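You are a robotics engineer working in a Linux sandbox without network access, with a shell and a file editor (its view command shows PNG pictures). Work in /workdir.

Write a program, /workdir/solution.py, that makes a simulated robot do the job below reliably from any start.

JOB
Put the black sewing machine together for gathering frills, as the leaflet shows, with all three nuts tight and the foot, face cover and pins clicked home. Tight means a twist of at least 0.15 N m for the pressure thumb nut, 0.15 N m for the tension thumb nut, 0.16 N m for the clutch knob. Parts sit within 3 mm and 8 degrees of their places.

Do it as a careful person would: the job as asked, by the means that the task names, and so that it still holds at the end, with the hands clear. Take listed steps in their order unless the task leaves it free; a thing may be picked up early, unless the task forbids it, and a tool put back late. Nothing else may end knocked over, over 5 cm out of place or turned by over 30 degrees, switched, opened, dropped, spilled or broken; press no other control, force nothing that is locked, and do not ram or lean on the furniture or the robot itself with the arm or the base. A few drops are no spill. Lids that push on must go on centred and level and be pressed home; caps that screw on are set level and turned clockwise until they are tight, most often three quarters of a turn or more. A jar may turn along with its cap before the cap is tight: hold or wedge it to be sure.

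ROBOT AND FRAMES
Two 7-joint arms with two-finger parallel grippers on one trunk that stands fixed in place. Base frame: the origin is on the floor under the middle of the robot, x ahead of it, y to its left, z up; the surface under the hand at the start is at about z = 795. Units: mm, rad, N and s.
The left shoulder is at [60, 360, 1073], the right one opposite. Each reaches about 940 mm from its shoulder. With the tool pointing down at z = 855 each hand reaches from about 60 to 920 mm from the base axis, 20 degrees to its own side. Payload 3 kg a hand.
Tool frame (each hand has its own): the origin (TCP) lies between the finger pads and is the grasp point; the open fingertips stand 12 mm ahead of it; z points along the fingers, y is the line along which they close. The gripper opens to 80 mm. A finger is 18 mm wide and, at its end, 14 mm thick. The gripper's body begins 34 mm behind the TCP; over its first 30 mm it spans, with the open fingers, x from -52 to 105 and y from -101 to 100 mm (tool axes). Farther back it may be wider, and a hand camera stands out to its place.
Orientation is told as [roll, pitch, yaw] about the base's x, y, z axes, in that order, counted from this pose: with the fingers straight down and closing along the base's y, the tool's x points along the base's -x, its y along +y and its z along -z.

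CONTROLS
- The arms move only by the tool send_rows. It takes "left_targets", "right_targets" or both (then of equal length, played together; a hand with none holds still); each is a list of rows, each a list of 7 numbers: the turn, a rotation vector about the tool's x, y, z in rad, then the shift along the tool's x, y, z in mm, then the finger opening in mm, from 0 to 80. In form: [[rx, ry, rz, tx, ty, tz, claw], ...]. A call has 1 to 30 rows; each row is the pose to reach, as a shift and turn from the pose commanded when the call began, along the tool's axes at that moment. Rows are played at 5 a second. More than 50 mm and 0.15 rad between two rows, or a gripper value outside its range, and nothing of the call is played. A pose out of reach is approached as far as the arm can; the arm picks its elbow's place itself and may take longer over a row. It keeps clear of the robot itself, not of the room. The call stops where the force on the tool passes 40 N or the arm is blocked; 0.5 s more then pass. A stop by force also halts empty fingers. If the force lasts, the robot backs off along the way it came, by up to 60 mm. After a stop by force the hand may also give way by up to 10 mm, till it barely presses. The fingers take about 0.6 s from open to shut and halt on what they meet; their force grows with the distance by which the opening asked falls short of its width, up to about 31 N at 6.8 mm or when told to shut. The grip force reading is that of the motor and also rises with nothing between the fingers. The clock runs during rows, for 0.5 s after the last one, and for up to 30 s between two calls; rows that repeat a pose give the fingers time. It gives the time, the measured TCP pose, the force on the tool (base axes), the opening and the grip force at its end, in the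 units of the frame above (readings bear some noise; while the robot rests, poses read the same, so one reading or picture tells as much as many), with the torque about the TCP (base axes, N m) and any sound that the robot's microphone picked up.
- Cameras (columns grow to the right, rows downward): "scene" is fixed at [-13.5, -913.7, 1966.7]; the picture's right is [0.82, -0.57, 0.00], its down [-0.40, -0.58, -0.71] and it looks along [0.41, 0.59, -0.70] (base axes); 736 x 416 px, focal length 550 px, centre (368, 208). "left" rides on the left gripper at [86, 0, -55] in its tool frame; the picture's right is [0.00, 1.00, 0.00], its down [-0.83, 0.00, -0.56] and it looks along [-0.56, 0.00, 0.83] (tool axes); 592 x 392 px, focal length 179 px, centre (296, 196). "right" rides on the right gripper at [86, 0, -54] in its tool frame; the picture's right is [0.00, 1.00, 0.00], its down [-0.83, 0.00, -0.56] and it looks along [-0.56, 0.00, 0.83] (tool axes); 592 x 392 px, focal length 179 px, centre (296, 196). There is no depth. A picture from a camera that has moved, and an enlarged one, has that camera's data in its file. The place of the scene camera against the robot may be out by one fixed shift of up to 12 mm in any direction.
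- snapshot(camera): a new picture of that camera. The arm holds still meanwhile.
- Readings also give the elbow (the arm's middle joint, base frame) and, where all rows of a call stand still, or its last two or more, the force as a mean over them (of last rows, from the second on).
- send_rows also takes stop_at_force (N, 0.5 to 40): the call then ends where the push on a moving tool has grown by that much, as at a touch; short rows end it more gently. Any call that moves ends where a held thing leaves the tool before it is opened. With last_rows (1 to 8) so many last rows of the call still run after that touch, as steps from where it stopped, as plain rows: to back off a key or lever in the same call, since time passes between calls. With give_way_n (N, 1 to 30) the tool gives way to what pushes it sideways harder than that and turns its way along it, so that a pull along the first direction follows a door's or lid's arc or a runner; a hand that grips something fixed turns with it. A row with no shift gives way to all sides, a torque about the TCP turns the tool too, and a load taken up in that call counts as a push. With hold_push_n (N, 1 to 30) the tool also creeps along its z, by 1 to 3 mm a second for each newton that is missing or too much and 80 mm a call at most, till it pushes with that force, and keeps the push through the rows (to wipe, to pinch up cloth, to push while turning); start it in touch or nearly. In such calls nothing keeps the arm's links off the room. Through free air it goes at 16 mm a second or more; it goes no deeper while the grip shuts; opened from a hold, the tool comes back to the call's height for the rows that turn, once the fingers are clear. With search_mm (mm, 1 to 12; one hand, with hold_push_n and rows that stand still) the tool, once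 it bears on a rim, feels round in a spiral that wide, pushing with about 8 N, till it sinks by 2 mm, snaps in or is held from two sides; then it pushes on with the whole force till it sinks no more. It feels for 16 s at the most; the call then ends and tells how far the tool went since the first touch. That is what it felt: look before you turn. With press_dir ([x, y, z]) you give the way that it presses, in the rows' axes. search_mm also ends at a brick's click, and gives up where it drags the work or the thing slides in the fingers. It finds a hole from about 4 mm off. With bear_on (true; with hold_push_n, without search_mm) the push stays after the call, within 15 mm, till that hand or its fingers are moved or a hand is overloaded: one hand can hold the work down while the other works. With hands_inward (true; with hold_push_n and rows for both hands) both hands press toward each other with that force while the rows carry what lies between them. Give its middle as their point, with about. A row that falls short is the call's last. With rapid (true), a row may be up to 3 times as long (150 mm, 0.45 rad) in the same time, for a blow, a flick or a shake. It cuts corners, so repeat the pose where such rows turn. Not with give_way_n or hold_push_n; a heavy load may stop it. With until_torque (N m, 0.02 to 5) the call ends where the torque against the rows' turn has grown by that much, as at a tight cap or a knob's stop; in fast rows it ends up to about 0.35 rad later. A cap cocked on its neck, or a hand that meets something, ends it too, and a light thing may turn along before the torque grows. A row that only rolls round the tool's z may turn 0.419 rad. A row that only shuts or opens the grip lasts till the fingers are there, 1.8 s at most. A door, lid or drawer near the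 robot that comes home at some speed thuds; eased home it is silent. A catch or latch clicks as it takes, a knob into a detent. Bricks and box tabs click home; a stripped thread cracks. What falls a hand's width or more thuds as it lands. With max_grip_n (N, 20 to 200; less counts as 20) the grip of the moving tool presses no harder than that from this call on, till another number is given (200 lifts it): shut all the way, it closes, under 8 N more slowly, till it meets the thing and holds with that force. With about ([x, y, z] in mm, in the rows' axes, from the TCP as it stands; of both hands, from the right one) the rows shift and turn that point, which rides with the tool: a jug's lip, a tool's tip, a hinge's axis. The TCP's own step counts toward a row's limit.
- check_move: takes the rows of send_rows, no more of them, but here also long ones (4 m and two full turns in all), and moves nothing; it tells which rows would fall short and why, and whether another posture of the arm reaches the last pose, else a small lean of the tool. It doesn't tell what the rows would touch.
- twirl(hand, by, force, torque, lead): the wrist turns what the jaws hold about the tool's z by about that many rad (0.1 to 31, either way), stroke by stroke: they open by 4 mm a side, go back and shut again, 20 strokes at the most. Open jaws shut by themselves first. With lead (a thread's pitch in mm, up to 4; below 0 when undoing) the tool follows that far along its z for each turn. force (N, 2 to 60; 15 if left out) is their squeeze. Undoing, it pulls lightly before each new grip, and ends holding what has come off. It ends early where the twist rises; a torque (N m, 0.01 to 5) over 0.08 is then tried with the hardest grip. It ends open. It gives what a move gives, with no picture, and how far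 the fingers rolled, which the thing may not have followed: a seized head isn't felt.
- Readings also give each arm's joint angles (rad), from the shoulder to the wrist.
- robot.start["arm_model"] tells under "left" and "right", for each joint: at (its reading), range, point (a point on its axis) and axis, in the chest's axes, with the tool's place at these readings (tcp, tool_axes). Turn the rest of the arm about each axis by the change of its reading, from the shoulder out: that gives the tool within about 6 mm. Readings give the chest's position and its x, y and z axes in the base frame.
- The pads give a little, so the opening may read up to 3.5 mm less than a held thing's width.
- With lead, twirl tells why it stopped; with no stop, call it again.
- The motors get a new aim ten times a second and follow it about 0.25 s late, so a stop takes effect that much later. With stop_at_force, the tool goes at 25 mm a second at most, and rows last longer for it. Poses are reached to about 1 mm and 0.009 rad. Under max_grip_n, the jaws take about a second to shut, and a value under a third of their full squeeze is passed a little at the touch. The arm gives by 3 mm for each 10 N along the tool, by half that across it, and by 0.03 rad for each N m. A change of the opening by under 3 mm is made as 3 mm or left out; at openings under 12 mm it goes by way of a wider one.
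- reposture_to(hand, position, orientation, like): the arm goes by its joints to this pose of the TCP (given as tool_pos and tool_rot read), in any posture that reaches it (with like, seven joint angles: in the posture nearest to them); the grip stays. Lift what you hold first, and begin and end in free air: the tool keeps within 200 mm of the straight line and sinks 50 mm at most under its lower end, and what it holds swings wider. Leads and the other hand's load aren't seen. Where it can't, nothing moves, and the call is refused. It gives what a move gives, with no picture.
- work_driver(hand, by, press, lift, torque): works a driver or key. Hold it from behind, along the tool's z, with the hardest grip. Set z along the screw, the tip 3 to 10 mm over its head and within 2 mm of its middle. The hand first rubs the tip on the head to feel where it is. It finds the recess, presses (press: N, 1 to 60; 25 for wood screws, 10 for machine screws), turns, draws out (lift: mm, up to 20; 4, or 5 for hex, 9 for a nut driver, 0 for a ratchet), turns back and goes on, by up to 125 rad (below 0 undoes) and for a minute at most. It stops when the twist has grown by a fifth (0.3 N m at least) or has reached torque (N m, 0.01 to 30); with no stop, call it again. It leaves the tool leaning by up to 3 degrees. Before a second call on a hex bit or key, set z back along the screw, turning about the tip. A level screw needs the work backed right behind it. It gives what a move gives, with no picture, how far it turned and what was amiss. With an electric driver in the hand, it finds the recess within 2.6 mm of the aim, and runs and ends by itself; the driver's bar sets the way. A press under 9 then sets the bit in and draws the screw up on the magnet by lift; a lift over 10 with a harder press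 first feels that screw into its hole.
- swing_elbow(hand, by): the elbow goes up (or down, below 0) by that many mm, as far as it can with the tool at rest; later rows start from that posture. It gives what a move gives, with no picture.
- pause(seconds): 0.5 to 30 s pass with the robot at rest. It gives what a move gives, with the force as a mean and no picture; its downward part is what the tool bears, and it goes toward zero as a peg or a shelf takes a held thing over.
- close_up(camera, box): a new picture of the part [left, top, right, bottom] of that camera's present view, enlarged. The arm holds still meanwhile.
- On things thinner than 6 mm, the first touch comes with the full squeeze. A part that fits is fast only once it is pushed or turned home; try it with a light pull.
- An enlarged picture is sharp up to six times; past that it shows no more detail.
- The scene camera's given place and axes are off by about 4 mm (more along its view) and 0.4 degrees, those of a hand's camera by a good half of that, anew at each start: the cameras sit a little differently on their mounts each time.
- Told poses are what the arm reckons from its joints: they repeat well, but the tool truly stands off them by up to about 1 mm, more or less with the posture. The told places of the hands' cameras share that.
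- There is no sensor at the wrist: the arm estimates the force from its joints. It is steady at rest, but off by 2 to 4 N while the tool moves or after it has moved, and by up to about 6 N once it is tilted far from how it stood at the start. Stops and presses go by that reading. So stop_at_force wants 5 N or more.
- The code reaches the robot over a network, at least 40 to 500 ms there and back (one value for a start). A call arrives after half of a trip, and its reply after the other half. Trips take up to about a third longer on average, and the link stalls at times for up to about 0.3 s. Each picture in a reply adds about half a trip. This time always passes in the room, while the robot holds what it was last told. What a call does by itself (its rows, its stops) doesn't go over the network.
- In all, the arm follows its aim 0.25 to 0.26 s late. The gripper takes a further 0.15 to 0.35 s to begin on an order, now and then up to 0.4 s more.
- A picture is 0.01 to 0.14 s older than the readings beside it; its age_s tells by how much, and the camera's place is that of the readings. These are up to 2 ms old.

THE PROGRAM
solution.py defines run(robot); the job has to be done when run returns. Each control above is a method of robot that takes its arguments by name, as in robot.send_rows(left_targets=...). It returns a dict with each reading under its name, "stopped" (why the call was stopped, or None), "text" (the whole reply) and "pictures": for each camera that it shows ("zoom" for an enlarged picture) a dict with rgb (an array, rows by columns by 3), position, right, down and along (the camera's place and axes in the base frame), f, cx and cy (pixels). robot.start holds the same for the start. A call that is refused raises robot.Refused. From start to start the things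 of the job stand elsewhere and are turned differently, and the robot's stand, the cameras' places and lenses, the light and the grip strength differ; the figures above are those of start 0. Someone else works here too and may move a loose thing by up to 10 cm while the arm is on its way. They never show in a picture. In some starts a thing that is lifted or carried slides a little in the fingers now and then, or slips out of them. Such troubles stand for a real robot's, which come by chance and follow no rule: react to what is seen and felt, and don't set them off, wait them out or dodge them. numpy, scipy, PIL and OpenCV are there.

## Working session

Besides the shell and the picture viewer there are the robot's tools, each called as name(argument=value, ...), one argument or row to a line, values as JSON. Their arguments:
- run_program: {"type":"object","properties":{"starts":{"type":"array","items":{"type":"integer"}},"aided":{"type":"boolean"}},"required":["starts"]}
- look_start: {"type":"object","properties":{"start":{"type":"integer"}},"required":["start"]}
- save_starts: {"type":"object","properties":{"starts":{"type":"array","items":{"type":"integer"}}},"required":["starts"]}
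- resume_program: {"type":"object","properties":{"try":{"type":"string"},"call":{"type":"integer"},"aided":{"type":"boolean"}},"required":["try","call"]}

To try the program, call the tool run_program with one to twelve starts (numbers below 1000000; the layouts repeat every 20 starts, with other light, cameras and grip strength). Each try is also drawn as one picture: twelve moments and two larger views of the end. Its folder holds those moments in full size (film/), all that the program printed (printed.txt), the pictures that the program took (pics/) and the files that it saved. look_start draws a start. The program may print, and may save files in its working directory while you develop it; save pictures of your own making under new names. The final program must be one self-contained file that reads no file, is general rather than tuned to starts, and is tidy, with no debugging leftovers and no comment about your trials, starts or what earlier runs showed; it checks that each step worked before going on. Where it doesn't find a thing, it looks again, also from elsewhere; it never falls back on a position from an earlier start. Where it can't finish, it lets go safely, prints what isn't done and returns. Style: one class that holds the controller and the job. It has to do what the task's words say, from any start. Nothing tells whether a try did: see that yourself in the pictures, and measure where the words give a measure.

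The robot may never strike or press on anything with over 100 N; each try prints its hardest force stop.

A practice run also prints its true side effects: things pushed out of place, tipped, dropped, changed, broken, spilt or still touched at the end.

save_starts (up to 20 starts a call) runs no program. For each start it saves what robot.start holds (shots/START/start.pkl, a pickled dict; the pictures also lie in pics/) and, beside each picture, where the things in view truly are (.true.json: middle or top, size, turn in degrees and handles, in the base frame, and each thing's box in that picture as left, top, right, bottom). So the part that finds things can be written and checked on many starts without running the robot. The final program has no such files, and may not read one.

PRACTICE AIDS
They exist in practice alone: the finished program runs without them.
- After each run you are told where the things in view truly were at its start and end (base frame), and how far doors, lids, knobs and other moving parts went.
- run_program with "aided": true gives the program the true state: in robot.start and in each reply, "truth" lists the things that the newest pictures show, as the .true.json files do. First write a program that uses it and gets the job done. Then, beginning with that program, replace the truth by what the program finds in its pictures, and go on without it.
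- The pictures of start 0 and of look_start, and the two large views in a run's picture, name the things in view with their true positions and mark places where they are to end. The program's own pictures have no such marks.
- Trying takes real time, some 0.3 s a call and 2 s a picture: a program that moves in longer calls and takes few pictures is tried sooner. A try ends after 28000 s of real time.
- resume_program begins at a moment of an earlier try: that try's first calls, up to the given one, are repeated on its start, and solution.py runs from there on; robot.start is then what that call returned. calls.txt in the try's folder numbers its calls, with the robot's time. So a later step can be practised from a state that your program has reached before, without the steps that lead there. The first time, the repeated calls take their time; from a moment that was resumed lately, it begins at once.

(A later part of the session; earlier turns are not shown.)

run_program(
  starts=[260,261,262,263,264,265,266,267,268,269],
)

```text
start 260: the program crashed; ended at 290 s after 173 calls; force stops 0; side effects: sm foot is still touched; picture: runs/032_start260/film.png
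truly, at the start (base frame, mm): bobbin case middle [321.0, 368.0, 745.0], turned 137.0 degrees; wound bobbin middle [806.0, 244.0, 746.0], turned -155.0 degrees; bobbin cover plate middle [397.0, 456.0, 747.0], turned 64.0 degrees; long spring middle [678.0, 174.0, 749.0], turned 141.0 degrees; tension disc middle [572.0, 472.0, 758.0], turned -58.0 degrees; tension disc middle [601.0, 426.0, 758.0], turned -58.0 degrees; spoked hand wheel middle [459.0, -256.0, 754.0], turned -177.0 degrees; clutch washer middle [630.0, 379.0, 758.0], turned -58.0 degrees; spool felt middle [623.0, 504.0, 758.0], turned -58.0 degrees; cotton reel middle [633.0, -201.0, 761.0], turned -52.0 degrees; spool felt middle [652.0, 458.0, 758.0], turned -58.0 degrees; cotton reel middle [783.0, -57.0, 761.0], turned 154.0 degrees; gathering foot middle [352.0, 225.0, 756.0], turned -128.0 degrees; face cover middle [443.0, 362.0, 751.0], turned -9.0 degrees; pressure thumb nut middle [564.0, -192.0, 748.0], turned 31.0 degrees; tension thumb nut middle [340.0, -87.0, 746.0], turned -176.0 degrees
truly, at the end (base frame, mm): bobbin case middle [540.0, 209.0, 783.0], turned -135.0 degrees; wound bobbin middle [541.0, 210.0, 788.0], turned -155.0 degrees; bobbin cover plate middle [541.0, 208.0, 803.0], turned 90.0 degrees; long spring middle [678.0, 174.0, 749.0], turned 141.0 degrees; tension disc middle [572.0, 472.0, 758.0], turned -58.0 degrees; tension disc middle [601.0, 426.0, 758.0], turned -58.0 degrees; spoked hand wheel middle [459.0, -256.0, 754.0], turned -177.0 degrees; clutch washer middle [630.0, 379.0, 758.0], turned -58.0 degrees; spool felt middle [623.0, 504.0, 758.0], turned -58.0 degrees; cotton reel middle [633.0, -201.0, 761.0], turned -52.0 degrees; spool felt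 middle [652.0, 458.0, 758.0], turned -58.0 degrees; cotton reel middle [783.0, -57.0, 761.0], turned 154.0 degrees; gathering foot middle [351.0, 226.0, 838.0], turned -128.0 degrees; face cover middle [443.0, 362.0, 751.0], turned -9.0 degrees; pressure thumb nut middle [564.0, -192.0, 748.0], turned 31.0 degrees; tension thumb nut middle [340.0, -87.0, 746.0], turned -176.0 degrees
en(s.done),'wall',round(time.time()-t),'cpu',round(time.process_time()))
                   ~~~~~~~~~~~~^^
  File "solution.py", line 1949, in work
    any(self.attempt(self.clear_hand, hand) for _ in range(3))
    ~~~^^^^^^^^^^^^^^^^^^^^^^^^^^^^^^^^^^^^^^^^^^^^^^^^^^^^^^^
  File "solution.py", line 1949, in <genexpr>
    any(self.attempt(self.clear_hand, hand) for _ in range(3))
        ~~~~~~~~~~~~^^^^^^^^^^^^^^^^^^^^^^^
  File "solution.py", line 2025, in attempt
    return super().attempt(logged,*a)
           ~~~~~~~~~~~~~~~^^^^^^^^^^^
  File "solution.py", line 1915, in attempt
    action(*arguments)
    ~~~~~~^^^^^^^^^^^^
  File "solution.py", line 2020, in logged
    try: action(*a)
         ~~~~~~^^^^
  File "solution.py", line 1937, in clear_hand
    if hand in self.held and not any(self.attempt(self.advance, self.held[hand][0]) for _ in range(3) if hand in self.held):
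                                 ~~~^^^^^^^^^^^^^^^^^^^^^^^^^^^^^^^^^^^^^^^^^^^^^^^^^^^^^^^^^^^^^^^^^^^^^^^^^^^^^^^^^^^^^^^
  File "solution.py", line 1937, in <genexpr>
    if hand in self.held and not any(self.attempt(self.advance, self.held[hand][0]) for _ in range(3) if hand in self.held):
                                     ~~~~~~~~~~~~^^^^^^^^^^^^^^^^^^^^^^^^^^^^^^^^^^
  File "solution.py", line 2025, in attempt
    return super().attempt(logged,*a)
           ~~~~~~~~~~~~~~~^^^^^^^^^^^
  File "solution.py", line 1915, in attempt
    action(*arguments)
    ~~~~~~^^^^^^^^^^^^
  File "solution.py", line 2020, in logged
    try: action(*a)
         ~~~~~~^^^^
  File "solution.py", line 2017, in advance
    s.doing=name; return super().advance(name)
                         ~~~~~~~~~~~~~~~^^^^^^
  File "solution.py", line 1875, in advance
    self.put_down(holder, self.parking_spot(holder))
                          ~~~~~~~~~~~~~~~~~^^^^^^^^
  File "solution.py", line 1356, in parking_spot
    best = min(best, (self.plan_pick(hand, name, hold, spot)[0], spot), key=cheapest)
                      ~~~~~~~~~~~~~~^^^^^^^^^^^^^^^^^^^^^^^^
  File "solution.py", line 1250, in plan_pick
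    tools, claw = [pose @ turn(Z, angle) @ grip for angle in turns], self.open_width(name, hold)
                                                                     ~~~~~~~~~~~~~~~^^^^^^^^^^^^
  File "solution.py", line 1227, in open_width
    return min(80, self.width(name, hold) + 14 + self.parts[name].get("spare", 0))
                                                 ~~~~~~~~~~^^^^^^
KeyError: 'foot'

start 261: the program crashed; ended at 294 s after 146 calls; force stops 0; side effects: sm lid is still touched; picture: runs/032_start261/film.png
truly, at the start (base frame, mm): bobbin case middle [651.0, 410.0, 745.0], turned 163.0 degrees; wound bobbin middle [532.0, 616.0, 746.0], turned 83.0 degrees; bobbin cover plate middle [421.0, 395.0, 747.0], turned 164.0 degrees; long spring middle [350.0, 384.0, 749.0], turned -145.0 degrees; tension disc middle [520.0, 510.0, 758.0], turned -90.0 degrees; tension disc middle [520.0, 455.0, 758.0], turned -90.0 degrees; short spring middle [367.0, -128.0, 746.0], turned -159.0 degrees; spoked hand wheel middle [341.0, -241.0, 754.0], turned -98.0 degrees; clutch washer middle [520.0, 400.0, 758.0], turned -90.0 degrees; spool felt middle [580.0, 510.0, 758.0], turned -90.0 degrees; cotton reel middle [462.0, -141.0, 761.0], turned 115.0 degrees; spool felt middle [580.0, 455.0, 758.0], turned -90.0 degrees; cotton reel middle [468.0, -386.0, 761.0], turned 90.0 degrees; gathering foot middle [292.0, 235.0, 756.0], turned -109.0 degrees; face cover middle [354.0, 523.0, 751.0], turned 124.0 degrees; pressure thumb nut middle [340.0, 116.0, 748.0], turned 26.0 degrees
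truly, at the end (base frame, mm): bobbin case middle [489.0, 259.0, 783.0], turned -152.0 degrees; wound bobbin middle [489.0, 259.0, 788.0], turned 82.0 degrees; bobbin cover plate middle [421.0, 395.0, 823.0], turned 164.0 degrees; long spring middle [350.0, 384.0, 749.0], turned -145.0 degrees; tension disc middle [520.0, 510.0, 758.0], turned -90.0 degrees; tension disc middle [520.0, 455.0, 758.0], turned -90.0 degrees; short spring middle [367.0, -128.0, 746.0], turned -159.0 degrees; spoked hand wheel middle [341.0, -241.0, 754.0], turned -98.0 degrees; clutch washer middle [520.0, 400.0, 758.0], turned -90.0 degrees; spool felt middle [580.0, 510.0, 758.0], turned -90.0 degrees; cotton reel middle [462.0, -141.0, 761.0], turned 115.0 degrees; spool felt middle [580.0, 455.0, 758.0], turned -90.0 degrees; cotton reel middle [468.0, -386.0, 761.0], turned 90.0 degrees; gathering foot middle [292.0, 235.0, 756.0], turned -109.0 degrees; face cover middle [354.0, 523.0, 751.0], turned 124.0 degrees; pressure thumb nut middle [340.0, 116.0, 748.0], turned 26.0 degrees
n(s.done),'wall',round(time.time()-t),'cpu',round(time.process_time()))
                   ~~~~~~~~~~~~^^
  File "solution.py", line 1949, in work
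    any(self.attempt(self.clear_hand, hand) for _ in range(3))
    ~~~^^^^^^^^^^^^^^^^^^^^^^^^^^^^^^^^^^^^^^^^^^^^^^^^^^^^^^^
  File "solution.py", line 1949, in <genexpr>
    any(self.attempt(self.clear_hand, hand) for _ in range(3))
        ~~~~~~~~~~~~^^^^^^^^^^^^^^^^^^^^^^^
  File "solution.py", line 2025, in attempt
    return super().attempt(logged,*a)
           ~~~~~~~~~~~~~~~^^^^^^^^^^^
  File "solution.py", line 1915, in attempt
    action(*arguments)
    ~~~~~~^^^^^^^^^^^^
  File "solution.py", line 2020, in logged
    try: action(*a)
         ~~~~~~^^^^
  File "solution.py", line 1937, in clear_hand
    if hand in self.held and not any(self.attempt(self.advance, self.held[hand][0]) for _ in range(3) if hand in self.held):
                                 ~~~^^^^^^^^^^^^^^^^^^^^^^^^^^^^^^^^^^^^^^^^^^^^^^^^^^^^^^^^^^^^^^^^^^^^^^^^^^^^^^^^^^^^^^^
  File "solution.py", line 1937, in <genexpr>
    if hand in self.held and not any(self.attempt(self.advance, self.held[hand][0]) for _ in range(3) if hand in self.held):
                                     ~~~~~~~~~~~~^^^^^^^^^^^^^^^^^^^^^^^^^^^^^^^^^^
  File "solution.py", line 2025, in attempt
    return super().attempt(logged,*a)
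           ~~~~~~~~~~~~~~~^^^^^^^^^^^
  File "solution.py", line 1915, in attempt
    action(*arguments)
    ~~~~~~^^^^^^^^^^^^
  File "solution.py", line 2020, in logged
    try: action(*a)
         ~~~~~~^^^^
  File "solution.py", line 2017, in advance
    s.doing=name; return super().advance(name)
                         ~~~~~~~~~~~~~~~^^^^^^
  File "solution.py", line 1875, in advance
    self.put_down(holder, self.parking_spot(holder))
                          ~~~~~~~~~~~~~~~~~^^^^^^^^
  File "solution.py", line 1356, in parking_spot
    best = min(best, (self.plan_pick(hand, name, hold, spot)[0], spot), key=cheapest)
                      ~~~~~~~~~~~~~~^^^^^^^^^^^^^^^^^^^^^^^^
  File "solution.py", line 1250, in plan_pick
    tools, claw = [pose @ turn(Z, angle) @ grip for angle in turns], self.open_width(name, hold)
                                                                     ~~~~~~~~~~~~~~~^^^^^^^^^^^^
  File "solution.py", line 1227, in open_width
    return min(80, self.width(name, hold) + 14 + self.parts[name].get("spare", 0))
                                                 ~~~~~~~~~~^^^^^^
KeyError: 'plate'

start 262: the program crashed; ended at 318 s after 175 calls; force stops 0; side effects: sm foot is still touched; picture: runs/032_start262/film.png
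truly, at the start (base frame, mm): bobbin case middle [389.0, 562.0, 745.0], turned 135.0 degrees; wound bobbin middle [449.0, 673.0, 746.0], turned -177.0 degrees; bobbin cover plate middle [368.0, 436.0, 747.0], turned -67.0 degrees; long spring middle [492.0, -101.0, 749.0], turned 46.0 degrees; tension disc middle [625.0, 559.0, 758.0], turned -57.0 degrees; tension disc middle [655.0, 513.0, 758.0], turned -57.0 degrees; short spring middle [437.0, -98.0, 746.0], turned -66.0 degrees; spoked hand wheel middle [580.0, -342.0, 754.0], turned 145.0 degrees; clutch washer middle [685.0, 466.0, 758.0], turned -57.0 degrees; spool felt middle [676.0, 591.0, 758.0], turned -57.0 degrees; cotton reel middle [345.0, 24.0, 761.0], turned 85.0 degrees; spool felt middle [706.0, 545.0, 758.0], turned -57.0 degrees; cotton reel middle [663.0, -85.0, 761.0], turned 96.0 degrees; gathering foot middle [363.0, 367.0, 756.0], turned -86.0 degrees; face cover middle [473.0, 497.0, 751.0], turned -78.0 degrees; pressure thumb nut middle [299.0, 311.0, 748.0], turned 10.0 degrees
truly, at the end (base frame, mm): bobbin case middle [541.0, 309.0, 783.0], turned -1.0 degrees; wound bobbin middle [542.0, 309.0, 788.0], turned 93.0 degrees; bobbin cover plate middle [541.0, 308.0, 803.0], turned -90.0 degrees; long spring middle [492.0, -101.0, 749.0], turned 46.0 degrees; tension disc middle [625.0, 559.0, 758.0], turned -57.0 degrees; tension disc middle [655.0, 513.0, 758.0], turned -57.0 degrees; short spring middle [437.0, -98.0, 746.0], turned -66.0 degrees; spoked hand wheel middle [580.0, -342.0, 754.0], turned 145.0 degrees; clutch washer middle [685.0, 466.0, 758.0], turned -57.0 degrees; spool felt middle [676.0, 591.0, 758.0], turned -57.0 degrees; cotton reel middle [345.0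, 24.0, 761.0], turned 85.0 degrees; spool felt middle [706.0, 545.0, 758.0], turned -57.0 degrees; cotton reel middle [663.0, -85.0, 761.0], turned 96.0 degrees; gathering foot middle [362.0, 367.0, 837.0], turned -88.0 degrees; face cover middle [473.0, 497.0, 751.0], turned -78.0 degrees; pressure thumb nut middle [299.0, 311.0, 748.0], turned 10.0 degrees
en(s.done),'wall',round(time.time()-t),'cpu',round(time.process_time()))
                   ~~~~~~~~~~~~^^
  File "solution.py", line 1949, in work
    any(self.attempt(self.clear_hand, hand) for _ in range(3))
    ~~~^^^^^^^^^^^^^^^^^^^^^^^^^^^^^^^^^^^^^^^^^^^^^^^^^^^^^^^
  File "solution.py", line 1949, in <genexpr>
    any(self.attempt(self.clear_hand, hand) for _ in range(3))
        ~~~~~~~~~~~~^^^^^^^^^^^^^^^^^^^^^^^
  File "solution.py", line 2025, in attempt
    return super().attempt(logged,*a)
           ~~~~~~~~~~~~~~~^^^^^^^^^^^
  File "solution.py", line 1915, in attempt
    action(*arguments)
    ~~~~~~^^^^^^^^^^^^
  File "solution.py", line 2020, in logged
    try: action(*a)
         ~~~~~~^^^^
  File "solution.py", line 1937, in clear_hand
    if hand in self.held and not any(self.attempt(self.advance, self.held[hand][0]) for _ in range(3) if hand in self.held):
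                                 ~~~^^^^^^^^^^^^^^^^^^^^^^^^^^^^^^^^^^^^^^^^^^^^^^^^^^^^^^^^^^^^^^^^^^^^^^^^^^^^^^^^^^^^^^^
  File "solution.py", line 1937, in <genexpr>
    if hand in self.held and not any(self.attempt(self.advance, self.held[hand][0]) for _ in range(3) if hand in self.held):
                                     ~~~~~~~~~~~~^^^^^^^^^^^^^^^^^^^^^^^^^^^^^^^^^^
  File "solution.py", line 2025, in attempt
    return super().attempt(logged,*a)
           ~~~~~~~~~~~~~~~^^^^^^^^^^^
  File "solution.py", line 1915, in attempt
    action(*arguments)
    ~~~~~~^^^^^^^^^^^^
  File "solution.py", line 2020, in logged
    try: action(*a)
         ~~~~~~^^^^
  File "solution.py", line 2017, in advance
    s.doing=name; return super().advance(name)
                         ~~~~~~~~~~~~~~~^^^^^^
  File "solution.py", line 1875, in advance
    self.put_down(holder, self.parking_spot(holder))
                          ~~~~~~~~~~~~~~~~~^^^^^^^^
  File "solution.py", line 1356, in parking_spot
    best = min(best, (self.plan_pick(hand, name, hold, spot)[0], spot), key=cheapest)
                      ~~~~~~~~~~~~~~^^^^^^^^^^^^^^^^^^^^^^^^
  File "solution.py", line 1250, in plan_pick
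    tools, claw = [pose @ turn(Z, angle) @ grip for angle in turns], self.open_width(name, hold)
                                                                     ~~~~~~~~~~~~~~~^^^^^^^^^^^^
  File "solution.py", line 1227, in open_width
    return min(80, self.width(name, hold) + 14 + self.parts[name].get("spare", 0))
                                                 ~~~~~~~~~~^^^^^^
KeyError: 'foot'

start 263: the program crashed; ended at 218 s after 97 calls; force stops 0; side effects: sm reel0 is still touched; picture: runs/032_start263/film.png
truly, at the start (base frame, mm): bobbin case middle [640.0, 398.0, 745.0], turned 59.0 degrees; wound bobbin middle [789.0, 7.0, 746.0], turned 90.0 degrees; bobbin cover plate middle [491.0, 226.0, 747.0], turned 97.0 degrees; long spring middle [446.0, -93.0, 749.0], turned -61.0 degrees; tension disc middle [758.0, 330.0, 758.0], turned -106.0 degrees; tension disc middle [743.0, 277.0, 758.0], turned -106.0 degrees; short spring middle [520.0, -325.0, 746.0], turned 92.0 degrees; spoked hand wheel middle [514.0, -523.0, 754.0], turned -104.0 degrees; clutch washer middle [727.0, 224.0, 758.0], turned -106.0 degrees; spool felt middle [816.0, 313.0, 758.0], turned -106.0 degrees; cotton reel middle [826.0, -105.0, 761.0], turned -154.0 degrees; spool felt middle [800.0, 260.0, 758.0], turned -106.0 degrees; cotton reel middle [666.0, -501.0, 761.0], turned -28.0 degrees; gathering foot middle [461.0, 41.0, 756.0], turned -118.0 degrees; face cover middle [562.0, 398.0, 751.0], turned 81.0 degrees; pressure thumb nut middle [463.0, 150.0, 748.0], turned 141.0 degrees
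truly, at the end (base frame, mm): bobbin case middle [640.0, 398.0, 745.0], turned 59.0 degrees; wound bobbin middle [789.0, 7.0, 746.0], turned 90.0 degrees; bobbin cover plate middle [491.0, 226.0, 747.0], turned 97.0 degrees; long spring middle [446.0, -93.0, 749.0], turned -61.0 degrees; tension disc middle [758.0, 330.0, 758.0], turned -106.0 degrees; tension disc middle [743.0, 277.0, 758.0], turned -106.0 degrees; short spring middle [520.0, -325.0, 746.0], turned 92.0 degrees; spoked hand wheel middle [514.0, -523.0, 754.0], turned -104.0 degrees; clutch washer middle [727.0, 224.0, 758.0], turned -106.0 degrees; spool felt middle [816.0, 313.0, 758.0], turned -106.0 degrees; cotton reel middle [828.0, -104.0, 841.0], turned -154.0 degrees; spool felt middle [800.0, 260.0, 758.0], turned -106.0 degrees; cotton reel middle [666.0, -501.0, 761.0], turned -28.0 degrees; gathering foot middle [461.0, 41.0, 756.0], turned -118.0 degrees; face cover middle [562.0, 398.0, 751.0], turned 81.0 degrees; pressure thumb nut middle [463.0, 150.0, 748.0], turned 141.0 degrees
(s.done),'wall',round(time.time()-t),'cpu',round(time.process_time()))
                   ~~~~~~~~~~~~^^
  File "solution.py", line 1949, in work
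    any(self.attempt(self.clear_hand, hand) for _ in range(3))
    ~~~^^^^^^^^^^^^^^^^^^^^^^^^^^^^^^^^^^^^^^^^^^^^^^^^^^^^^^^
  File "solution.py", line 1949, in <genexpr>
    any(self.attempt(self.clear_hand, hand) for _ in range(3))
        ~~~~~~~~~~~~^^^^^^^^^^^^^^^^^^^^^^^
  File "solution.py", line 2025, in attempt
    return super().attempt(logged,*a)
           ~~~~~~~~~~~~~~~^^^^^^^^^^^
  File "solution.py", line 1915, in attempt
    action(*arguments)
    ~~~~~~^^^^^^^^^^^^
  File "solution.py", line 2020, in logged
    try: action(*a)
         ~~~~~~^^^^
  File "solution.py", line 1937, in clear_hand
    if hand in self.held and not any(self.attempt(self.advance, self.held[hand][0]) for _ in range(3) if hand in self.held):
                                 ~~~^^^^^^^^^^^^^^^^^^^^^^^^^^^^^^^^^^^^^^^^^^^^^^^^^^^^^^^^^^^^^^^^^^^^^^^^^^^^^^^^^^^^^^^
  File "solution.py", line 1937, in <genexpr>
    if hand in self.held and not any(self.attempt(self.advance, self.held[hand][0]) for _ in range(3) if hand in self.held):
                                     ~~~~~~~~~~~~^^^^^^^^^^^^^^^^^^^^^^^^^^^^^^^^^^
  File "solution.py", line 2025, in attempt
    return super().attempt(logged,*a)
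           ~~~~~~~~~~~~~~~^^^^^^^^^^^
  File "solution.py", line 1915, in attempt
    action(*arguments)
    ~~~~~~^^^^^^^^^^^^
  File "solution.py", line 2020, in logged
    try: action(*a)
         ~~~~~~^^^^
  File "solution.py", line 2017, in advance
    s.doing=name; return super().advance(name)
                         ~~~~~~~~~~~~~~~^^^^^^
  File "solution.py", line 1875, in advance
    self.put_down(holder, self.parking_spot(holder))
                          ~~~~~~~~~~~~~~~~~^^^^^^^^
  File "solution.py", line 1356, in parking_spot
    best = min(best, (self.plan_pick(hand, name, hold, spot)[0], spot), key=cheapest)
                      ~~~~~~~~~~~~~~^^^^^^^^^^^^^^^^^^^^^^^^
  File "solution.py", line 1250, in plan_pick
    tools, claw = [pose @ turn(Z, angle) @ grip for angle in turns], self.open_width(name, hold)
                                                                     ~~~~~~~~~~~~~~~^^^^^^^^^^^^
  File "solution.py", line 1227, in open_width
    return min(80, self.width(name, hold) + 14 + self.parts[name].get("spare", 0))
                                                 ~~~~~~~~~~^^^^^^
KeyError: 'reel 2'

start 264: the program crashed; ended at 575 s after 303 calls; force stops 0; side effects: sm short spring is still touched; picture: runs/032_start264/film.png
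truly, at the start (base frame, mm): bobbin case middle [456.0, 176.0, 745.0], turned 128.0 degrees; wound bobbin middle [492.0, 123.0, 746.0], turned -124.0 degrees; bobbin cover plate middle [580.0, 282.0, 747.0], turned -131.0 degrees; long spring middle [424.0, -119.0, 749.0], turned -85.0 degrees; tension disc middle [789.0, 368.0, 758.0], turned -118.0 degrees; tension disc middle [763.0, 319.0, 758.0], turned -118.0 degrees; short spring middle [518.0, 29.0, 746.0], turned -16.0 degrees; spoked hand wheel middle [641.0, -429.0, 754.0], turned 168.0 degrees; clutch washer middle [737.0, 271.0, 758.0], turned -118.0 degrees; spool felt middle [842.0, 339.0, 758.0], turned -118.0 degrees; cotton reel middle [567.0, -567.0, 761.0], turned -180.0 degrees; spool felt middle [816.0, 291.0, 758.0], turned -118.0 degrees; cotton reel middle [689.0, -279.0, 761.0], turned 117.0 degrees; gathering foot middle [456.0, 37.0, 756.0], turned -111.0 degrees; face cover middle [577.0, 388.0, 751.0], turned 18.0 degrees; pressure thumb nut middle [791.0, 88.0, 748.0], turned 100.0 degrees
truly, at the end (base frame, mm): bobbin case middle [641.0, 109.0, 783.0], turned 68.0 degrees; wound bobbin middle [642.0, 109.0, 788.0], turned 131.0 degrees; bobbin cover plate middle [641.0, 108.0, 803.0], turned -90.0 degrees; long spring middle [424.0, -119.0, 749.0], turned -85.0 degrees; tension disc middle [603.0, 43.0, 917.0], turned 90.0 degrees; tension disc middle [607.0, 43.0, 917.0], turned -90.0 degrees; short spring middle [519.0, 29.0, 826.0], turned -16.0 degrees; spoked hand wheel middle [641.0, -429.0, 754.0], turned 168.0 degrees; clutch washer middle [737.0, 271.0, 758.0], turned -118.0 degrees; spool felt middle [842.0, 339.0, 758.0], turned -118.0 degrees; cotton reel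 middle [567.0, -567.0, 761.0], turned -180.0 degrees; spool felt middle [816.0, 291.0, 758.0], turned -118.0 degrees; cotton reel middle [689.0, -279.0, 761.0], turned 117.0 degrees; gathering foot middle [632.0, 49.0, 819.0], turned -90.0 degrees; face cover middle [640.0, 74.0, 933.0], turned 8.0 degrees; pressure thumb nut middle [791.0, 88.0, 748.0], turned 100.0 degrees
e),'wall',round(time.time()-t),'cpu',round(time.process_time()))
                   ~~~~~~~~~~~~^^
  File "solution.py", line 1949, in work
    any(self.attempt(self.clear_hand, hand) for _ in range(3))
    ~~~^^^^^^^^^^^^^^^^^^^^^^^^^^^^^^^^^^^^^^^^^^^^^^^^^^^^^^^
  File "solution.py", line 1949, in <genexpr>
    any(self.attempt(self.clear_hand, hand) for _ in range(3))
        ~~~~~~~~~~~~^^^^^^^^^^^^^^^^^^^^^^^
  File "solution.py", line 2025, in attempt
    return super().attempt(logged,*a)
           ~~~~~~~~~~~~~~~^^^^^^^^^^^
  File "solution.py", line 1915, in attempt
    action(*arguments)
    ~~~~~~^^^^^^^^^^^^
  File "solution.py", line 2020, in logged
    try: action(*a)
         ~~~~~~^^^^
  File "solution.py", line 1937, in clear_hand
    if hand in self.held and not any(self.attempt(self.advance, self.held[hand][0]) for _ in range(3) if hand in self.held):
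                                 ~~~^^^^^^^^^^^^^^^^^^^^^^^^^^^^^^^^^^^^^^^^^^^^^^^^^^^^^^^^^^^^^^^^^^^^^^^^^^^^^^^^^^^^^^^
  File "solution.py", line 1937, in <genexpr>
    if hand in self.held and not any(self.attempt(self.advance, self.held[hand][0]) for _ in range(3) if hand in self.held):
                                     ~~~~~~~~~~~~^^^^^^^^^^^^^^^^^^^^^^^^^^^^^^^^^^
  File "solution.py", line 2025, in attempt
    return super().attempt(logged,*a)
           ~~~~~~~~~~~~~~~^^^^^^^^^^^
  File "solution.py", line 1915, in attempt
    action(*arguments)
    ~~~~~~^^^^^^^^^^^^
  File "solution.py", line 2020, in logged
    try: action(*a)
         ~~~~~~^^^^
  File "solution.py", line 2017, in advance
    s.doing=name; return super().advance(name)
                         ~~~~~~~~~~~~~~~^^^^^^
  File "solution.py", line 1875, in advance
    self.put_down(holder, self.parking_spot(holder))
                          ~~~~~~~~~~~~~~~~~^^^^^^^^
  File "solution.py", line 1356, in parking_spot
    best = min(best, (self.plan_pick(hand, name, hold, spot)[0], spot), key=cheapest)
                      ~~~~~~~~~~~~~~^^^^^^^^^^^^^^^^^^^^^^^^
  File "solution.py", line 1250, in plan_pick
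    tools, claw = [pose @ turn(Z, angle) @ grip for angle in turns], self.open_width(name, hold)
                                                                     ~~~~~~~~~~~~~~~^^^^^^^^^^^^
  File "solution.py", line 1227, in open_width
    return min(80, self.width(name, hold) + 14 + self.parts[name].get("spare", 0))
                                                 ~~~~~~~~~~^^^^^^
KeyError: 'short_spring'

start 265: the program crashed; ended at 278 s after 136 calls; force stops 0; side effects: sm lid is still touched; picture: runs/032_start265/film.png
truly, at the start (base frame, mm): bobbin case middle [696.0, 394.0, 745.0], turned -128.0 degrees; wound bobbin middle [423.0, 400.0, 746.0], turned -8.0 degrees; bobbin cover plate middle [805.0, -17.0, 747.0], turned -101.0 degrees; long spring middle [438.0, -44.0, 749.0], turned -152.0 degrees; tension disc middle [620.0, 299.0, 758.0], turned -73.0 degrees; tension disc middle [636.0, 246.0, 758.0], turned -73.0 degrees; short spring middle [453.0, -485.0, 746.0], turned 43.0 degrees; spoked hand wheel middle [578.0, -409.0, 754.0], turned -61.0 degrees; clutch washer middle [652.0, 194.0, 758.0], turned -73.0 degrees; spool felt middle [677.0, 317.0, 758.0], turned -73.0 degrees; cotton reel middle [520.0, -637.0, 761.0], turned 34.0 degrees; spool felt middle [693.0, 264.0, 758.0], turned -73.0 degrees; cotton reel middle [420.0, -328.0, 761.0], turned 65.0 degrees; gathering foot middle [414.0, 38.0, 756.0], turned -88.0 degrees; face cover middle [436.0, 253.0, 751.0], turned -107.0 degrees; pressure thumb nut middle [549.0, 162.0, 748.0], turned 76.0 degrees
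truly, at the end (base frame, mm): bobbin case middle [589.0, 59.0, 783.0], turned -172.0 degrees; wound bobbin middle [590.0, 58.0, 788.0], turned -5.0 degrees; bobbin cover plate middle [805.0, -17.0, 825.0], turned -101.0 degrees; long spring middle [438.0, -44.0, 749.0], turned -152.0 degrees; tension disc middle [620.0, 299.0, 758.0], turned -73.0 degrees; tension disc middle [636.0, 246.0, 758.0], turned -73.0 degrees; spoked hand wheel middle [578.0, -409.0, 754.0], turned -61.0 degrees; clutch washer middle [652.0, 194.0, 758.0], turned -73.0 degrees; spool felt middle [677.0, 317.0, 758.0], turned -73.0 degrees; cotton reel middle [520.0, -637.0, 761.0], turned 34.0 degrees; spool felt middle [693.0, 264.0, 758.0], turned -73.0 degrees; cotton reel middle [420.0, -328.0, 761.0], turned 65.0 degrees; gathering foot middle [414.0, 38.0, 756.0], turned -88.0 degrees; face cover middle [436.0, 253.0, 751.0], turned -107.0 degrees; pressure thumb nut middle [549.0, 162.0, 748.0], turned 76.0 degrees; tension thumb nut middle [433.0, -225.0, 746.0], turned 156.0 degrees
n(s.done),'wall',round(time.time()-t),'cpu',round(time.process_time()))
                   ~~~~~~~~~~~~^^
  File "solution.py", line 1949, in work
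    any(self.attempt(self.clear_hand, hand) for _ in range(3))
    ~~~^^^^^^^^^^^^^^^^^^^^^^^^^^^^^^^^^^^^^^^^^^^^^^^^^^^^^^^
  File "solution.py", line 1949, in <genexpr>
    any(self.attempt(self.clear_hand, hand) for _ in range(3))
        ~~~~~~~~~~~~^^^^^^^^^^^^^^^^^^^^^^^
  File "solution.py", line 2025, in attempt
    return super().attempt(logged,*a)
           ~~~~~~~~~~~~~~~^^^^^^^^^^^
  File "solution.py", line 1915, in attempt
    action(*arguments)
    ~~~~~~^^^^^^^^^^^^
  File "solution.py", line 2020, in logged
    try: action(*a)
         ~~~~~~^^^^
  File "solution.py", line 1937, in clear_hand
    if hand in self.held and not any(self.attempt(self.advance, self.held[hand][0]) for _ in range(3) if hand in self.held):
                                 ~~~^^^^^^^^^^^^^^^^^^^^^^^^^^^^^^^^^^^^^^^^^^^^^^^^^^^^^^^^^^^^^^^^^^^^^^^^^^^^^^^^^^^^^^^
  File "solution.py", line 1937, in <genexpr>
    if hand in self.held and not any(self.attempt(self.advance, self.held[hand][0]) for _ in range(3) if hand in self.held):
                                     ~~~~~~~~~~~~^^^^^^^^^^^^^^^^^^^^^^^^^^^^^^^^^^
  File "solution.py", line 2025, in attempt
    return super().attempt(logged,*a)
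           ~~~~~~~~~~~~~~~^^^^^^^^^^^
  File "solution.py", line 1915, in attempt
    action(*arguments)
    ~~~~~~^^^^^^^^^^^^
  File "solution.py", line 2020, in logged
    try: action(*a)
         ~~~~~~^^^^
  File "solution.py", line 2017, in advance
    s.doing=name; return super().advance(name)
                         ~~~~~~~~~~~~~~~^^^^^^
  File "solution.py", line 1875, in advance
    self.put_down(holder, self.parking_spot(holder))
                          ~~~~~~~~~~~~~~~~~^^^^^^^^
  File "solution.py", line 1356, in parking_spot
    best = min(best, (self.plan_pick(hand, name, hold, spot)[0], spot), key=cheapest)
                      ~~~~~~~~~~~~~~^^^^^^^^^^^^^^^^^^^^^^^^
  File "solution.py", line 1250, in plan_pick
    tools, claw = [pose @ turn(Z, angle) @ grip for angle in turns], self.open_width(name, hold)
                                                                     ~~~~~~~~~~~~~~~^^^^^^^^^^^^
  File "solution.py", line 1227, in open_width
    return min(80, self.width(name, hold) + 14 + self.parts[name].get("spare", 0))
                                                 ~~~~~~~~~~^^^^^^
KeyError: 'plate'

start 266: the program crashed; ended at 219 s after 114 calls; force stops 0; side effects: sm long spring is still touched; picture: runs/032_start266/film.png
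truly, at the start (base frame, mm): bobbin case middle [479.0, 269.0, 745.0], turned -168.0 degrees; wound bobbin middle [314.0, 139.0, 746.0], turned -87.0 degrees; bobbin cover plate middle [364.0, 469.0, 747.0], turned -169.0 degrees; long spring middle [399.0, 103.0, 749.0], turned -152.0 degrees; tension disc middle [695.0, 385.0, 758.0], turned -108.0 degrees; tension disc middle [678.0, 333.0, 758.0], turned -108.0 degrees; short spring middle [392.0, -113.0, 746.0], turned -163.0 degrees; spoked hand wheel middle [495.0, -460.0, 754.0], turned 80.0 degrees; clutch washer middle [662.0, 280.0, 758.0], turned -108.0 degrees; spool felt middle [752.0, 367.0, 758.0], turned -108.0 degrees; cotton reel middle [654.0, -417.0, 761.0], turned -32.0 degrees; spool felt middle [736.0, 314.0, 758.0], turned -108.0 degrees; cotton reel middle [462.0, -268.0, 761.0], turned -54.0 degrees; gathering foot middle [398.0, 218.0, 756.0], turned -114.0 degrees; face cover middle [499.0, 393.0, 751.0], turned 84.0 degrees; pressure thumb nut middle [402.0, -30.0, 748.0], turned 113.0 degrees
truly, at the end (base frame, mm): bobbin case middle [479.0, 269.0, 745.0], turned -168.0 degrees; wound bobbin middle [314.0, 139.0, 746.0], turned -87.0 degrees; bobbin cover plate middle [364.0, 469.0, 747.0], turned -169.0 degrees; long spring middle [400.0, 104.0, 830.0], turned -152.0 degrees; tension disc middle [695.0, 385.0, 758.0], turned -108.0 degrees; tension disc middle [678.0, 333.0, 758.0], turned -108.0 degrees; short spring middle [392.0, -113.0, 746.0], turned -163.0 degrees; spoked hand wheel middle [495.0, -460.0, 754.0], turned 80.0 degrees; clutch washer middle [662.0, 280.0, 758.0], turned -108.0 degrees; spool felt middle [752.0, 367.0, 758.0], turned -108.0 degrees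; cotton reel middle [654.0, -417.0, 761.0], turned -32.0 degrees; spool felt middle [736.0, 314.0, 758.0], turned -108.0 degrees; cotton reel middle [462.0, -268.0, 761.0], turned -54.0 degrees; gathering foot middle [398.0, 218.0, 756.0], turned -114.0 degrees; face cover middle [499.0, 393.0, 751.0], turned 84.0 degrees; pressure thumb nut middle [402.0, -30.0, 748.0], turned 113.0 degrees
ne),'wall',round(time.time()-t),'cpu',round(time.process_time()))
                   ~~~~~~~~~~~~^^
  File "solution.py", line 1949, in work
    any(self.attempt(self.clear_hand, hand) for _ in range(3))
    ~~~^^^^^^^^^^^^^^^^^^^^^^^^^^^^^^^^^^^^^^^^^^^^^^^^^^^^^^^
  File "solution.py", line 1949, in <genexpr>
    any(self.attempt(self.clear_hand, hand) for _ in range(3))
        ~~~~~~~~~~~~^^^^^^^^^^^^^^^^^^^^^^^
  File "solution.py", line 2025, in attempt
    return super().attempt(logged,*a)
           ~~~~~~~~~~~~~~~^^^^^^^^^^^
  File "solution.py", line 1915, in attempt
    action(*arguments)
    ~~~~~~^^^^^^^^^^^^
  File "solution.py", line 2020, in logged
    try: action(*a)
         ~~~~~~^^^^
  File "solution.py", line 1937, in clear_hand
    if hand in self.held and not any(self.attempt(self.advance, self.held[hand][0]) for _ in range(3) if hand in self.held):
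                                 ~~~^^^^^^^^^^^^^^^^^^^^^^^^^^^^^^^^^^^^^^^^^^^^^^^^^^^^^^^^^^^^^^^^^^^^^^^^^^^^^^^^^^^^^^^
  File "solution.py", line 1937, in <genexpr>
    if hand in self.held and not any(self.attempt(self.advance, self.held[hand][0]) for _ in range(3) if hand in self.held):
                                     ~~~~~~~~~~~~^^^^^^^^^^^^^^^^^^^^^^^^^^^^^^^^^^
  File "solution.py", line 2025, in attempt
    return super().attempt(logged,*a)
           ~~~~~~~~~~~~~~~^^^^^^^^^^^
  File "solution.py", line 1915, in attempt
    action(*arguments)
    ~~~~~~^^^^^^^^^^^^
  File "solution.py", line 2020, in logged
    try: action(*a)
         ~~~~~~^^^^
  File "solution.py", line 2017, in advance
    s.doing=name; return super().advance(name)
                         ~~~~~~~~~~~~~~~^^^^^^
  File "solution.py", line 1875, in advance
    self.put_down(holder, self.parking_spot(holder))
                          ~~~~~~~~~~~~~~~~~^^^^^^^^
  File "solution.py", line 1356, in parking_spot
    best = min(best, (self.plan_pick(hand, name, hold, spot)[0], spot), key=cheapest)
                      ~~~~~~~~~~~~~~^^^^^^^^^^^^^^^^^^^^^^^^
  File "solution.py", line 1250, in plan_pick
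    tools, claw = [pose @ turn(Z, angle) @ grip for angle in turns], self.open_width(name, hold)
                                                                     ~~~~~~~~~~~~~~~^^^^^^^^^^^^
  File "solution.py", line 1227, in open_width
    return min(80, self.width(name, hold) + 14 + self.parts[name].get("spare", 0))
                                                 ~~~~~~~~~~^^^^^^
KeyError: 'long_spring'

start 267: the program crashed; ended at 202 s after 102 calls; force stops 0; side effects: sm pressure is still touched; picture: runs/032_start267/film.png
truly, at the start (base frame, mm): bobbin case middle [463.0, 203.0, 745.0], turned 49.0 degrees; wound bobbin middle [743.0, 189.0, 746.0], turned 135.0 degrees; bobbin cover plate middle [364.0, 153.0, 747.0], turned -109.0 degrees; long spring middle [381.0, -128.0, 749.0], turned 36.0 degrees; tension disc middle [570.0, 257.0, 758.0], turned -98.0 degrees; tension disc middle [562.0, 203.0, 758.0], turned -98.0 degrees; short spring middle [323.0, 20.0, 746.0], turned 164.0 degrees; spoked hand wheel middle [406.0, -522.0, 754.0], turned -173.0 degrees; clutch washer middle [554.0, 149.0, 758.0], turned -98.0 degrees; spool felt middle [629.0, 249.0, 758.0], turned -98.0 degrees; cotton reel middle [592.0, -392.0, 761.0], turned 32.0 degrees; spool felt middle [621.0, 195.0, 758.0], turned -98.0 degrees; cotton reel middle [769.0, -203.0, 761.0], turned 30.0 degrees; gathering foot middle [369.0, 72.0, 756.0], turned -76.0 degrees; face cover middle [473.0, 382.0, 751.0], turned -80.0 degrees; pressure thumb nut middle [395.0, -74.0, 748.0], turned -31.0 degrees
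truly, at the end (base frame, mm): bobbin case middle [463.0, 203.0, 745.0], turned 49.0 degrees; wound bobbin middle [743.0, 189.0, 746.0], turned 135.0 degrees; bobbin cover plate middle [364.0, 153.0, 747.0], turned -109.0 degrees; long spring middle [381.0, -128.0, 749.0], turned 36.0 degrees; tension disc middle [570.0, 257.0, 758.0], turned -98.0 degrees; tension disc middle [562.0, 203.0, 758.0], turned -98.0 degrees; short spring middle [323.0, 20.0, 746.0], turned 164.0 degrees; spoked hand wheel middle [406.0, -522.0, 754.0], turned -173.0 degrees; clutch washer middle [554.0, 149.0, 758.0], turned -98.0 degrees; spool felt middle [629.0, 249.0, 758.0], turned -98.0 degrees; cotton reel middle [592.0, -392.0, 761.0], turned 32.0 degrees; spool felt middle [621.0, 195.0, 758.0], turned -98.0 degrees; cotton reel middle [769.0, -203.0, 761.0], turned 30.0 degrees; gathering foot middle [369.0, 72.0, 756.0], turned -76.0 degrees; face cover middle [473.0, 382.0, 751.0], turned -80.0 degrees; pressure thumb nut middle [395.0, -74.0, 829.0], turned -31.0 degrees
e),'wall',round(time.time()-t),'cpu',round(time.process_time()))
                   ~~~~~~~~~~~~^^
  File "solution.py", line 1949, in work
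    any(self.attempt(self.clear_hand, hand) for _ in range(3))
    ~~~^^^^^^^^^^^^^^^^^^^^^^^^^^^^^^^^^^^^^^^^^^^^^^^^^^^^^^^
  File "solution.py", line 1949, in <genexpr>
    any(self.attempt(self.clear_hand, hand) for _ in range(3))
        ~~~~~~~~~~~~^^^^^^^^^^^^^^^^^^^^^^^
  File "solution.py", line 2025, in attempt
    return super().attempt(logged,*a)
           ~~~~~~~~~~~~~~~^^^^^^^^^^^
  File "solution.py", line 1915, in attempt
    action(*arguments)
    ~~~~~~^^^^^^^^^^^^
  File "solution.py", line 2020, in logged
    try: action(*a)
         ~~~~~~^^^^
  File "solution.py", line 1937, in clear_hand
    if hand in self.held and not any(self.attempt(self.advance, self.held[hand][0]) for _ in range(3) if hand in self.held):
                                 ~~~^^^^^^^^^^^^^^^^^^^^^^^^^^^^^^^^^^^^^^^^^^^^^^^^^^^^^^^^^^^^^^^^^^^^^^^^^^^^^^^^^^^^^^^
  File "solution.py", line 1937, in <genexpr>
    if hand in self.held and not any(self.attempt(self.advance, self.held[hand][0]) for _ in range(3) if hand in self.held):
                                     ~~~~~~~~~~~~^^^^^^^^^^^^^^^^^^^^^^^^^^^^^^^^^^
  File "solution.py", line 2025, in attempt
    return super().attempt(logged,*a)
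           ~~~~~~~~~~~~~~~^^^^^^^^^^^
  File "solution.py", line 1915, in attempt
    action(*arguments)
    ~~~~~~^^^^^^^^^^^^
  File "solution.py", line 2020, in logged
    try: action(*a)
         ~~~~~~^^^^
  File "solution.py", line 2017, in advance
    s.doing=name; return super().advance(name)
                         ~~~~~~~~~~~~~~~^^^^^^
  File "solution.py", line 1875, in advance
    self.put_down(holder, self.parking_spot(holder))
                          ~~~~~~~~~~~~~~~~~^^^^^^^^
  File "solution.py", line 1356, in parking_spot
    best = min(best, (self.plan_pick(hand, name, hold, spot)[0], spot), key=cheapest)
                      ~~~~~~~~~~~~~~^^^^^^^^^^^^^^^^^^^^^^^^
  File "solution.py", line 1250, in plan_pick
    tools, claw = [pose @ turn(Z, angle) @ grip for angle in turns], self.open_width(name, hold)
                                                                     ~~~~~~~~~~~~~~~^^^^^^^^^^^^
  File "solution.py", line 1227, in open_width
    return min(80, self.width(name, hold) + 14 + self.parts[name].get("spare", 0))
                                                 ~~~~~~~~~~^^^^^^
KeyError: 'pressure_nut'

start 268: the program crashed; ended at 197 s after 94 calls; force stops 0; side effects: sm clutch is still touched; picture: runs/032_start268/film.png
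truly, at the start (base frame, mm): bobbin case middle [288.0, 748.0, 745.0], turned -75.0 degrees; wound bobbin middle [382.0, 844.0, 746.0], turned 137.0 degrees; bobbin cover plate middle [333.0, 658.0, 747.0], turned -93.0 degrees; long spring middle [268.0, 578.0, 749.0], turned -116.0 degrees; tension disc middle [625.0, 669.0, 758.0], turned -75.0 degrees; tension disc middle [640.0, 616.0, 758.0], turned -75.0 degrees; short spring middle [298.0, 176.0, 746.0], turned 17.0 degrees; spoked hand wheel middle [372.0, -8.0, 754.0], turned -24.0 degrees; clutch washer middle [654.0, 563.0, 758.0], turned -75.0 degrees; spool felt middle [683.0, 685.0, 758.0], turned -75.0 degrees; cotton reel middle [552.0, 25.0, 761.0], turned 17.0 degrees; spool felt middle [698.0, 631.0, 758.0], turned -75.0 degrees; cotton reel middle [482.0, 127.0, 761.0], turned -124.0 degrees; gathering foot middle [317.0, 554.0, 756.0], turned -116.0 degrees; face cover middle [429.0, 763.0, 751.0], turned -5.0 degrees; pressure thumb nut middle [565.0, 200.0, 748.0], turned 80.0 degrees
truly, at the end (base frame, mm): bobbin case middle [288.0, 748.0, 745.0], turned -75.0 degrees; wound bobbin middle [382.0, 844.0, 746.0], turned 137.0 degrees; bobbin cover plate middle [333.0, 658.0, 747.0], turned -93.0 degrees; long spring middle [268.0, 578.0, 749.0], turned -116.0 degrees; tension disc middle [625.0, 669.0, 758.0], turned -75.0 degrees; tension disc middle [640.0, 616.0, 758.0], turned -75.0 degrees; short spring middle [298.0, 176.0, 746.0], turned 17.0 degrees; spoked hand wheel middle [372.0, -8.0, 754.0], turned -24.0 degrees; clutch washer middle [654.0, 563.0, 758.0], turned -75.0 degrees; spool felt middle [683.0, 685.0, 758.0], turned -75.0 degrees; cotton reel middle [552.0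, 25.0, 761.0], turned 17.0 degrees; spool felt middle [698.0, 631.0, 758.0], turned -75.0 degrees; cotton reel middle [482.0, 127.0, 761.0], turned -124.0 degrees; gathering foot middle [317.0, 554.0, 756.0], turned -116.0 degrees; face cover middle [429.0, 763.0, 751.0], turned -5.0 degrees; pressure thumb nut middle [565.0, 200.0, 748.0], turned 80.0 degrees
en(s.done),'wall',round(time.time()-t),'cpu',round(time.process_time()))
                   ~~~~~~~~~~~~^^
  File "solution.py", line 1949, in work
    any(self.attempt(self.clear_hand, hand) for _ in range(3))
    ~~~^^^^^^^^^^^^^^^^^^^^^^^^^^^^^^^^^^^^^^^^^^^^^^^^^^^^^^^
  File "solution.py", line 1949, in <genexpr>
    any(self.attempt(self.clear_hand, hand) for _ in range(3))
        ~~~~~~~~~~~~^^^^^^^^^^^^^^^^^^^^^^^
  File "solution.py", line 2025, in attempt
    return super().attempt(logged,*a)
           ~~~~~~~~~~~~~~~^^^^^^^^^^^
  File "solution.py", line 1915, in attempt
    action(*arguments)
    ~~~~~~^^^^^^^^^^^^
  File "solution.py", line 2020, in logged
    try: action(*a)
         ~~~~~~^^^^
  File "solution.py", line 1937, in clear_hand
    if hand in self.held and not any(self.attempt(self.advance, self.held[hand][0]) for _ in range(3) if hand in self.held):
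                                 ~~~^^^^^^^^^^^^^^^^^^^^^^^^^^^^^^^^^^^^^^^^^^^^^^^^^^^^^^^^^^^^^^^^^^^^^^^^^^^^^^^^^^^^^^^
  File "solution.py", line 1937, in <genexpr>
    if hand in self.held and not any(self.attempt(self.advance, self.held[hand][0]) for _ in range(3) if hand in self.held):
                                     ~~~~~~~~~~~~^^^^^^^^^^^^^^^^^^^^^^^^^^^^^^^^^^
  File "solution.py", line 2025, in attempt
    return super().attempt(logged,*a)
           ~~~~~~~~~~~~~~~^^^^^^^^^^^
  File "solution.py", line 1915, in attempt
    action(*arguments)
    ~~~~~~^^^^^^^^^^^^
  File "solution.py", line 2020, in logged
    try: action(*a)
         ~~~~~~^^^^
  File "solution.py", line 2017, in advance
    s.doing=name; return super().advance(name)
                         ~~~~~~~~~~~~~~~^^^^^^
  File "solution.py", line 1875, in advance
    self.put_down(holder, self.parking_spot(holder))
                          ~~~~~~~~~~~~~~~~~^^^^^^^^
  File "solution.py", line 1356, in parking_spot
    best = min(best, (self.plan_pick(hand, name, hold, spot)[0], spot), key=cheapest)
                      ~~~~~~~~~~~~~~^^^^^^^^^^^^^^^^^^^^^^^^
  File "solution.py", line 1250, in plan_pick
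    tools, claw = [pose @ turn(Z, angle) @ grip for angle in turns], self.open_width(name, hold)
                                                                     ~~~~~~~~~~~~~~~^^^^^^^^^^^^
  File "solution.py", line 1227, in open_width
    return min(80, self.width(name, hold) + 14 + self.parts[name].get("spare", 0))
                                                 ~~~~~~~~~~^^^^^^
KeyError: 'knob'

start 269: the program crashed; ended at 328 s after 193 calls; force stops 0; side effects: sm foot is still touched; picture: runs/032_start269/film.png
truly, at the start (base frame, mm): bobbin case middle [376.0, 265.0, 745.0], turned -99.0 degrees; wound bobbin middle [728.0, 71.0, 746.0], turned 159.0 degrees; bobbin cover plate middle [236.0, 24.0, 747.0], turned -53.0 degrees; long spring middle [309.0, -224.0, 749.0], turned 147.0 degrees; tension disc middle [525.0, 394.0, 758.0], turned -102.0 degrees; tension disc middle [514.0, 340.0, 758.0], turned -102.0 degrees; short spring middle [304.0, 110.0, 746.0], turned -13.0 degrees; spoked hand wheel middle [350.0, -505.0, 754.0], turned -163.0 degrees; clutch washer middle [502.0, 286.0, 758.0], turned -102.0 degrees; spool felt middle [584.0, 381.0, 758.0], turned -102.0 degrees; cotton reel middle [344.0, -304.0, 761.0], turned 128.0 degrees; spool felt middle [572.0, 327.0, 758.0], turned -102.0 degrees; cotton reel middle [487.0, -319.0, 761.0], turned 170.0 degrees; gathering foot middle [261.0, 153.0, 756.0], turned -114.0 degrees; face cover middle [365.0, 490.0, 751.0], turned -168.0 degrees; pressure thumb nut middle [250.0, -59.0, 748.0], turned 129.0 degrees
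truly, at the end (base frame, mm): bobbin case middle [440.0, 108.0, 783.0], turned -98.0 degrees; bobbin cover plate middle [441.0, 108.0, 803.0], turned -90.0 degrees; long spring middle [309.0, -224.0, 749.0], turned 147.0 degrees; tension disc middle [525.0, 394.0, 758.0], turned -102.0 degrees; tension disc middle [514.0, 340.0, 758.0], turned -102.0 degrees; short spring middle [304.0, 110.0, 746.0], turned -13.0 degrees; spoked hand wheel middle [350.0, -505.0, 754.0], turned -163.0 degrees; clutch washer middle [502.0, 286.0, 758.0], turned -102.0 degrees; spool felt middle [584.0, 381.0, 758.0], turned -102.0 degrees; cotton reel middle [344.0, -304.0, 761.0], turned 128.0 degrees; spool felt middle [572.0, 327.0, 758.0], turned -102.0 degrees; cotton reel middle [487.0, -319.0, 761.0], turned 170.0 degrees; gathering foot middle [261.0, 153.0, 836.0], turned -114.0 degrees; face cover middle [365.0, 490.0, 751.0], turned -168.0 degrees; pressure thumb nut middle [250.0, -59.0, 748.0], turned 129.0 degrees; tension thumb nut middle [650.0, -163.0, 746.0], turned 57.0 degrees
en(s.done),'wall',round(time.time()-t),'cpu',round(time.process_time()))
                   ~~~~~~~~~~~~^^
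  File "solution.py", line 1949, in work
    any(self.attempt(self.clear_hand, hand) for _ in range(3))
    ~~~^^^^^^^^^^^^^^^^^^^^^^^^^^^^^^^^^^^^^^^^^^^^^^^^^^^^^^^
  File "solution.py", line 1949, in <genexpr>
    any(self.attempt(self.clear_hand, hand) for _ in range(3))
        ~~~~~~~~~~~~^^^^^^^^^^^^^^^^^^^^^^^
  File "solution.py", line 2025, in attempt
    return super().attempt(logged,*a)
           ~~~~~~~~~~~~~~~^^^^^^^^^^^
  File "solution.py", line 1915, in attempt
    action(*arguments)
    ~~~~~~^^^^^^^^^^^^
  File "solution.py", line 2020, in logged
    try: action(*a)
         ~~~~~~^^^^
  File "solution.py", line 1937, in clear_hand
    if hand in self.held and not any(self.attempt(self.advance, self.held[hand][0]) for _ in range(3) if hand in self.held):
                                 ~~~^^^^^^^^^^^^^^^^^^^^^^^^^^^^^^^^^^^^^^^^^^^^^^^^^^^^^^^^^^^^^^^^^^^^^^^^^^^^^^^^^^^^^^^
  File "solution.py", line 1937, in <genexpr>
    if hand in self.held and not any(self.attempt(self.advance, self.held[hand][0]) for _ in range(3) if hand in self.held):
                                     ~~~~~~~~~~~~^^^^^^^^^^^^^^^^^^^^^^^^^^^^^^^^^^
  File "solution.py", line 2025, in attempt
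    return super().attempt(logged,*a)
           ~~~~~~~~~~~~~~~^^^^^^^^^^^
  File "solution.py", line 1915, in attempt
    action(*arguments)
    ~~~~~~^^^^^^^^^^^^
  File "solution.py", line 2020, in logged
    try: action(*a)
         ~~~~~~^^^^
  File "solution.py", line 2017, in advance
    s.doing=name; return super().advance(name)
                         ~~~~~~~~~~~~~~~^^^^^^
  File "solution.py", line 1875, in advance
    self.put_down(holder, self.parking_spot(holder))
                          ~~~~~~~~~~~~~~~~~^^^^^^^^
  File "solution.py", line 1356, in parking_spot
    best = min(best, (self.plan_pick(hand, name, hold, spot)[0], spot), key=cheapest)
                      ~~~~~~~~~~~~~~^^^^^^^^^^^^^^^^^^^^^^^^
  File "solution.py", line 1250, in plan_pick
    tools, claw = [pose @ turn(Z, angle) @ grip for angle in turns], self.open_width(name, hold)
                                                                     ~~~~~~~~~~~~~~~^^^^^^^^^^^^
  File "solution.py", line 1227, in open_width
    return min(80, self.width(name, hold) + 14 + self.parts[name].get("spare", 0))
                                                 ~~~~~~~~~~^^^^^^
KeyError: 'foot'
```

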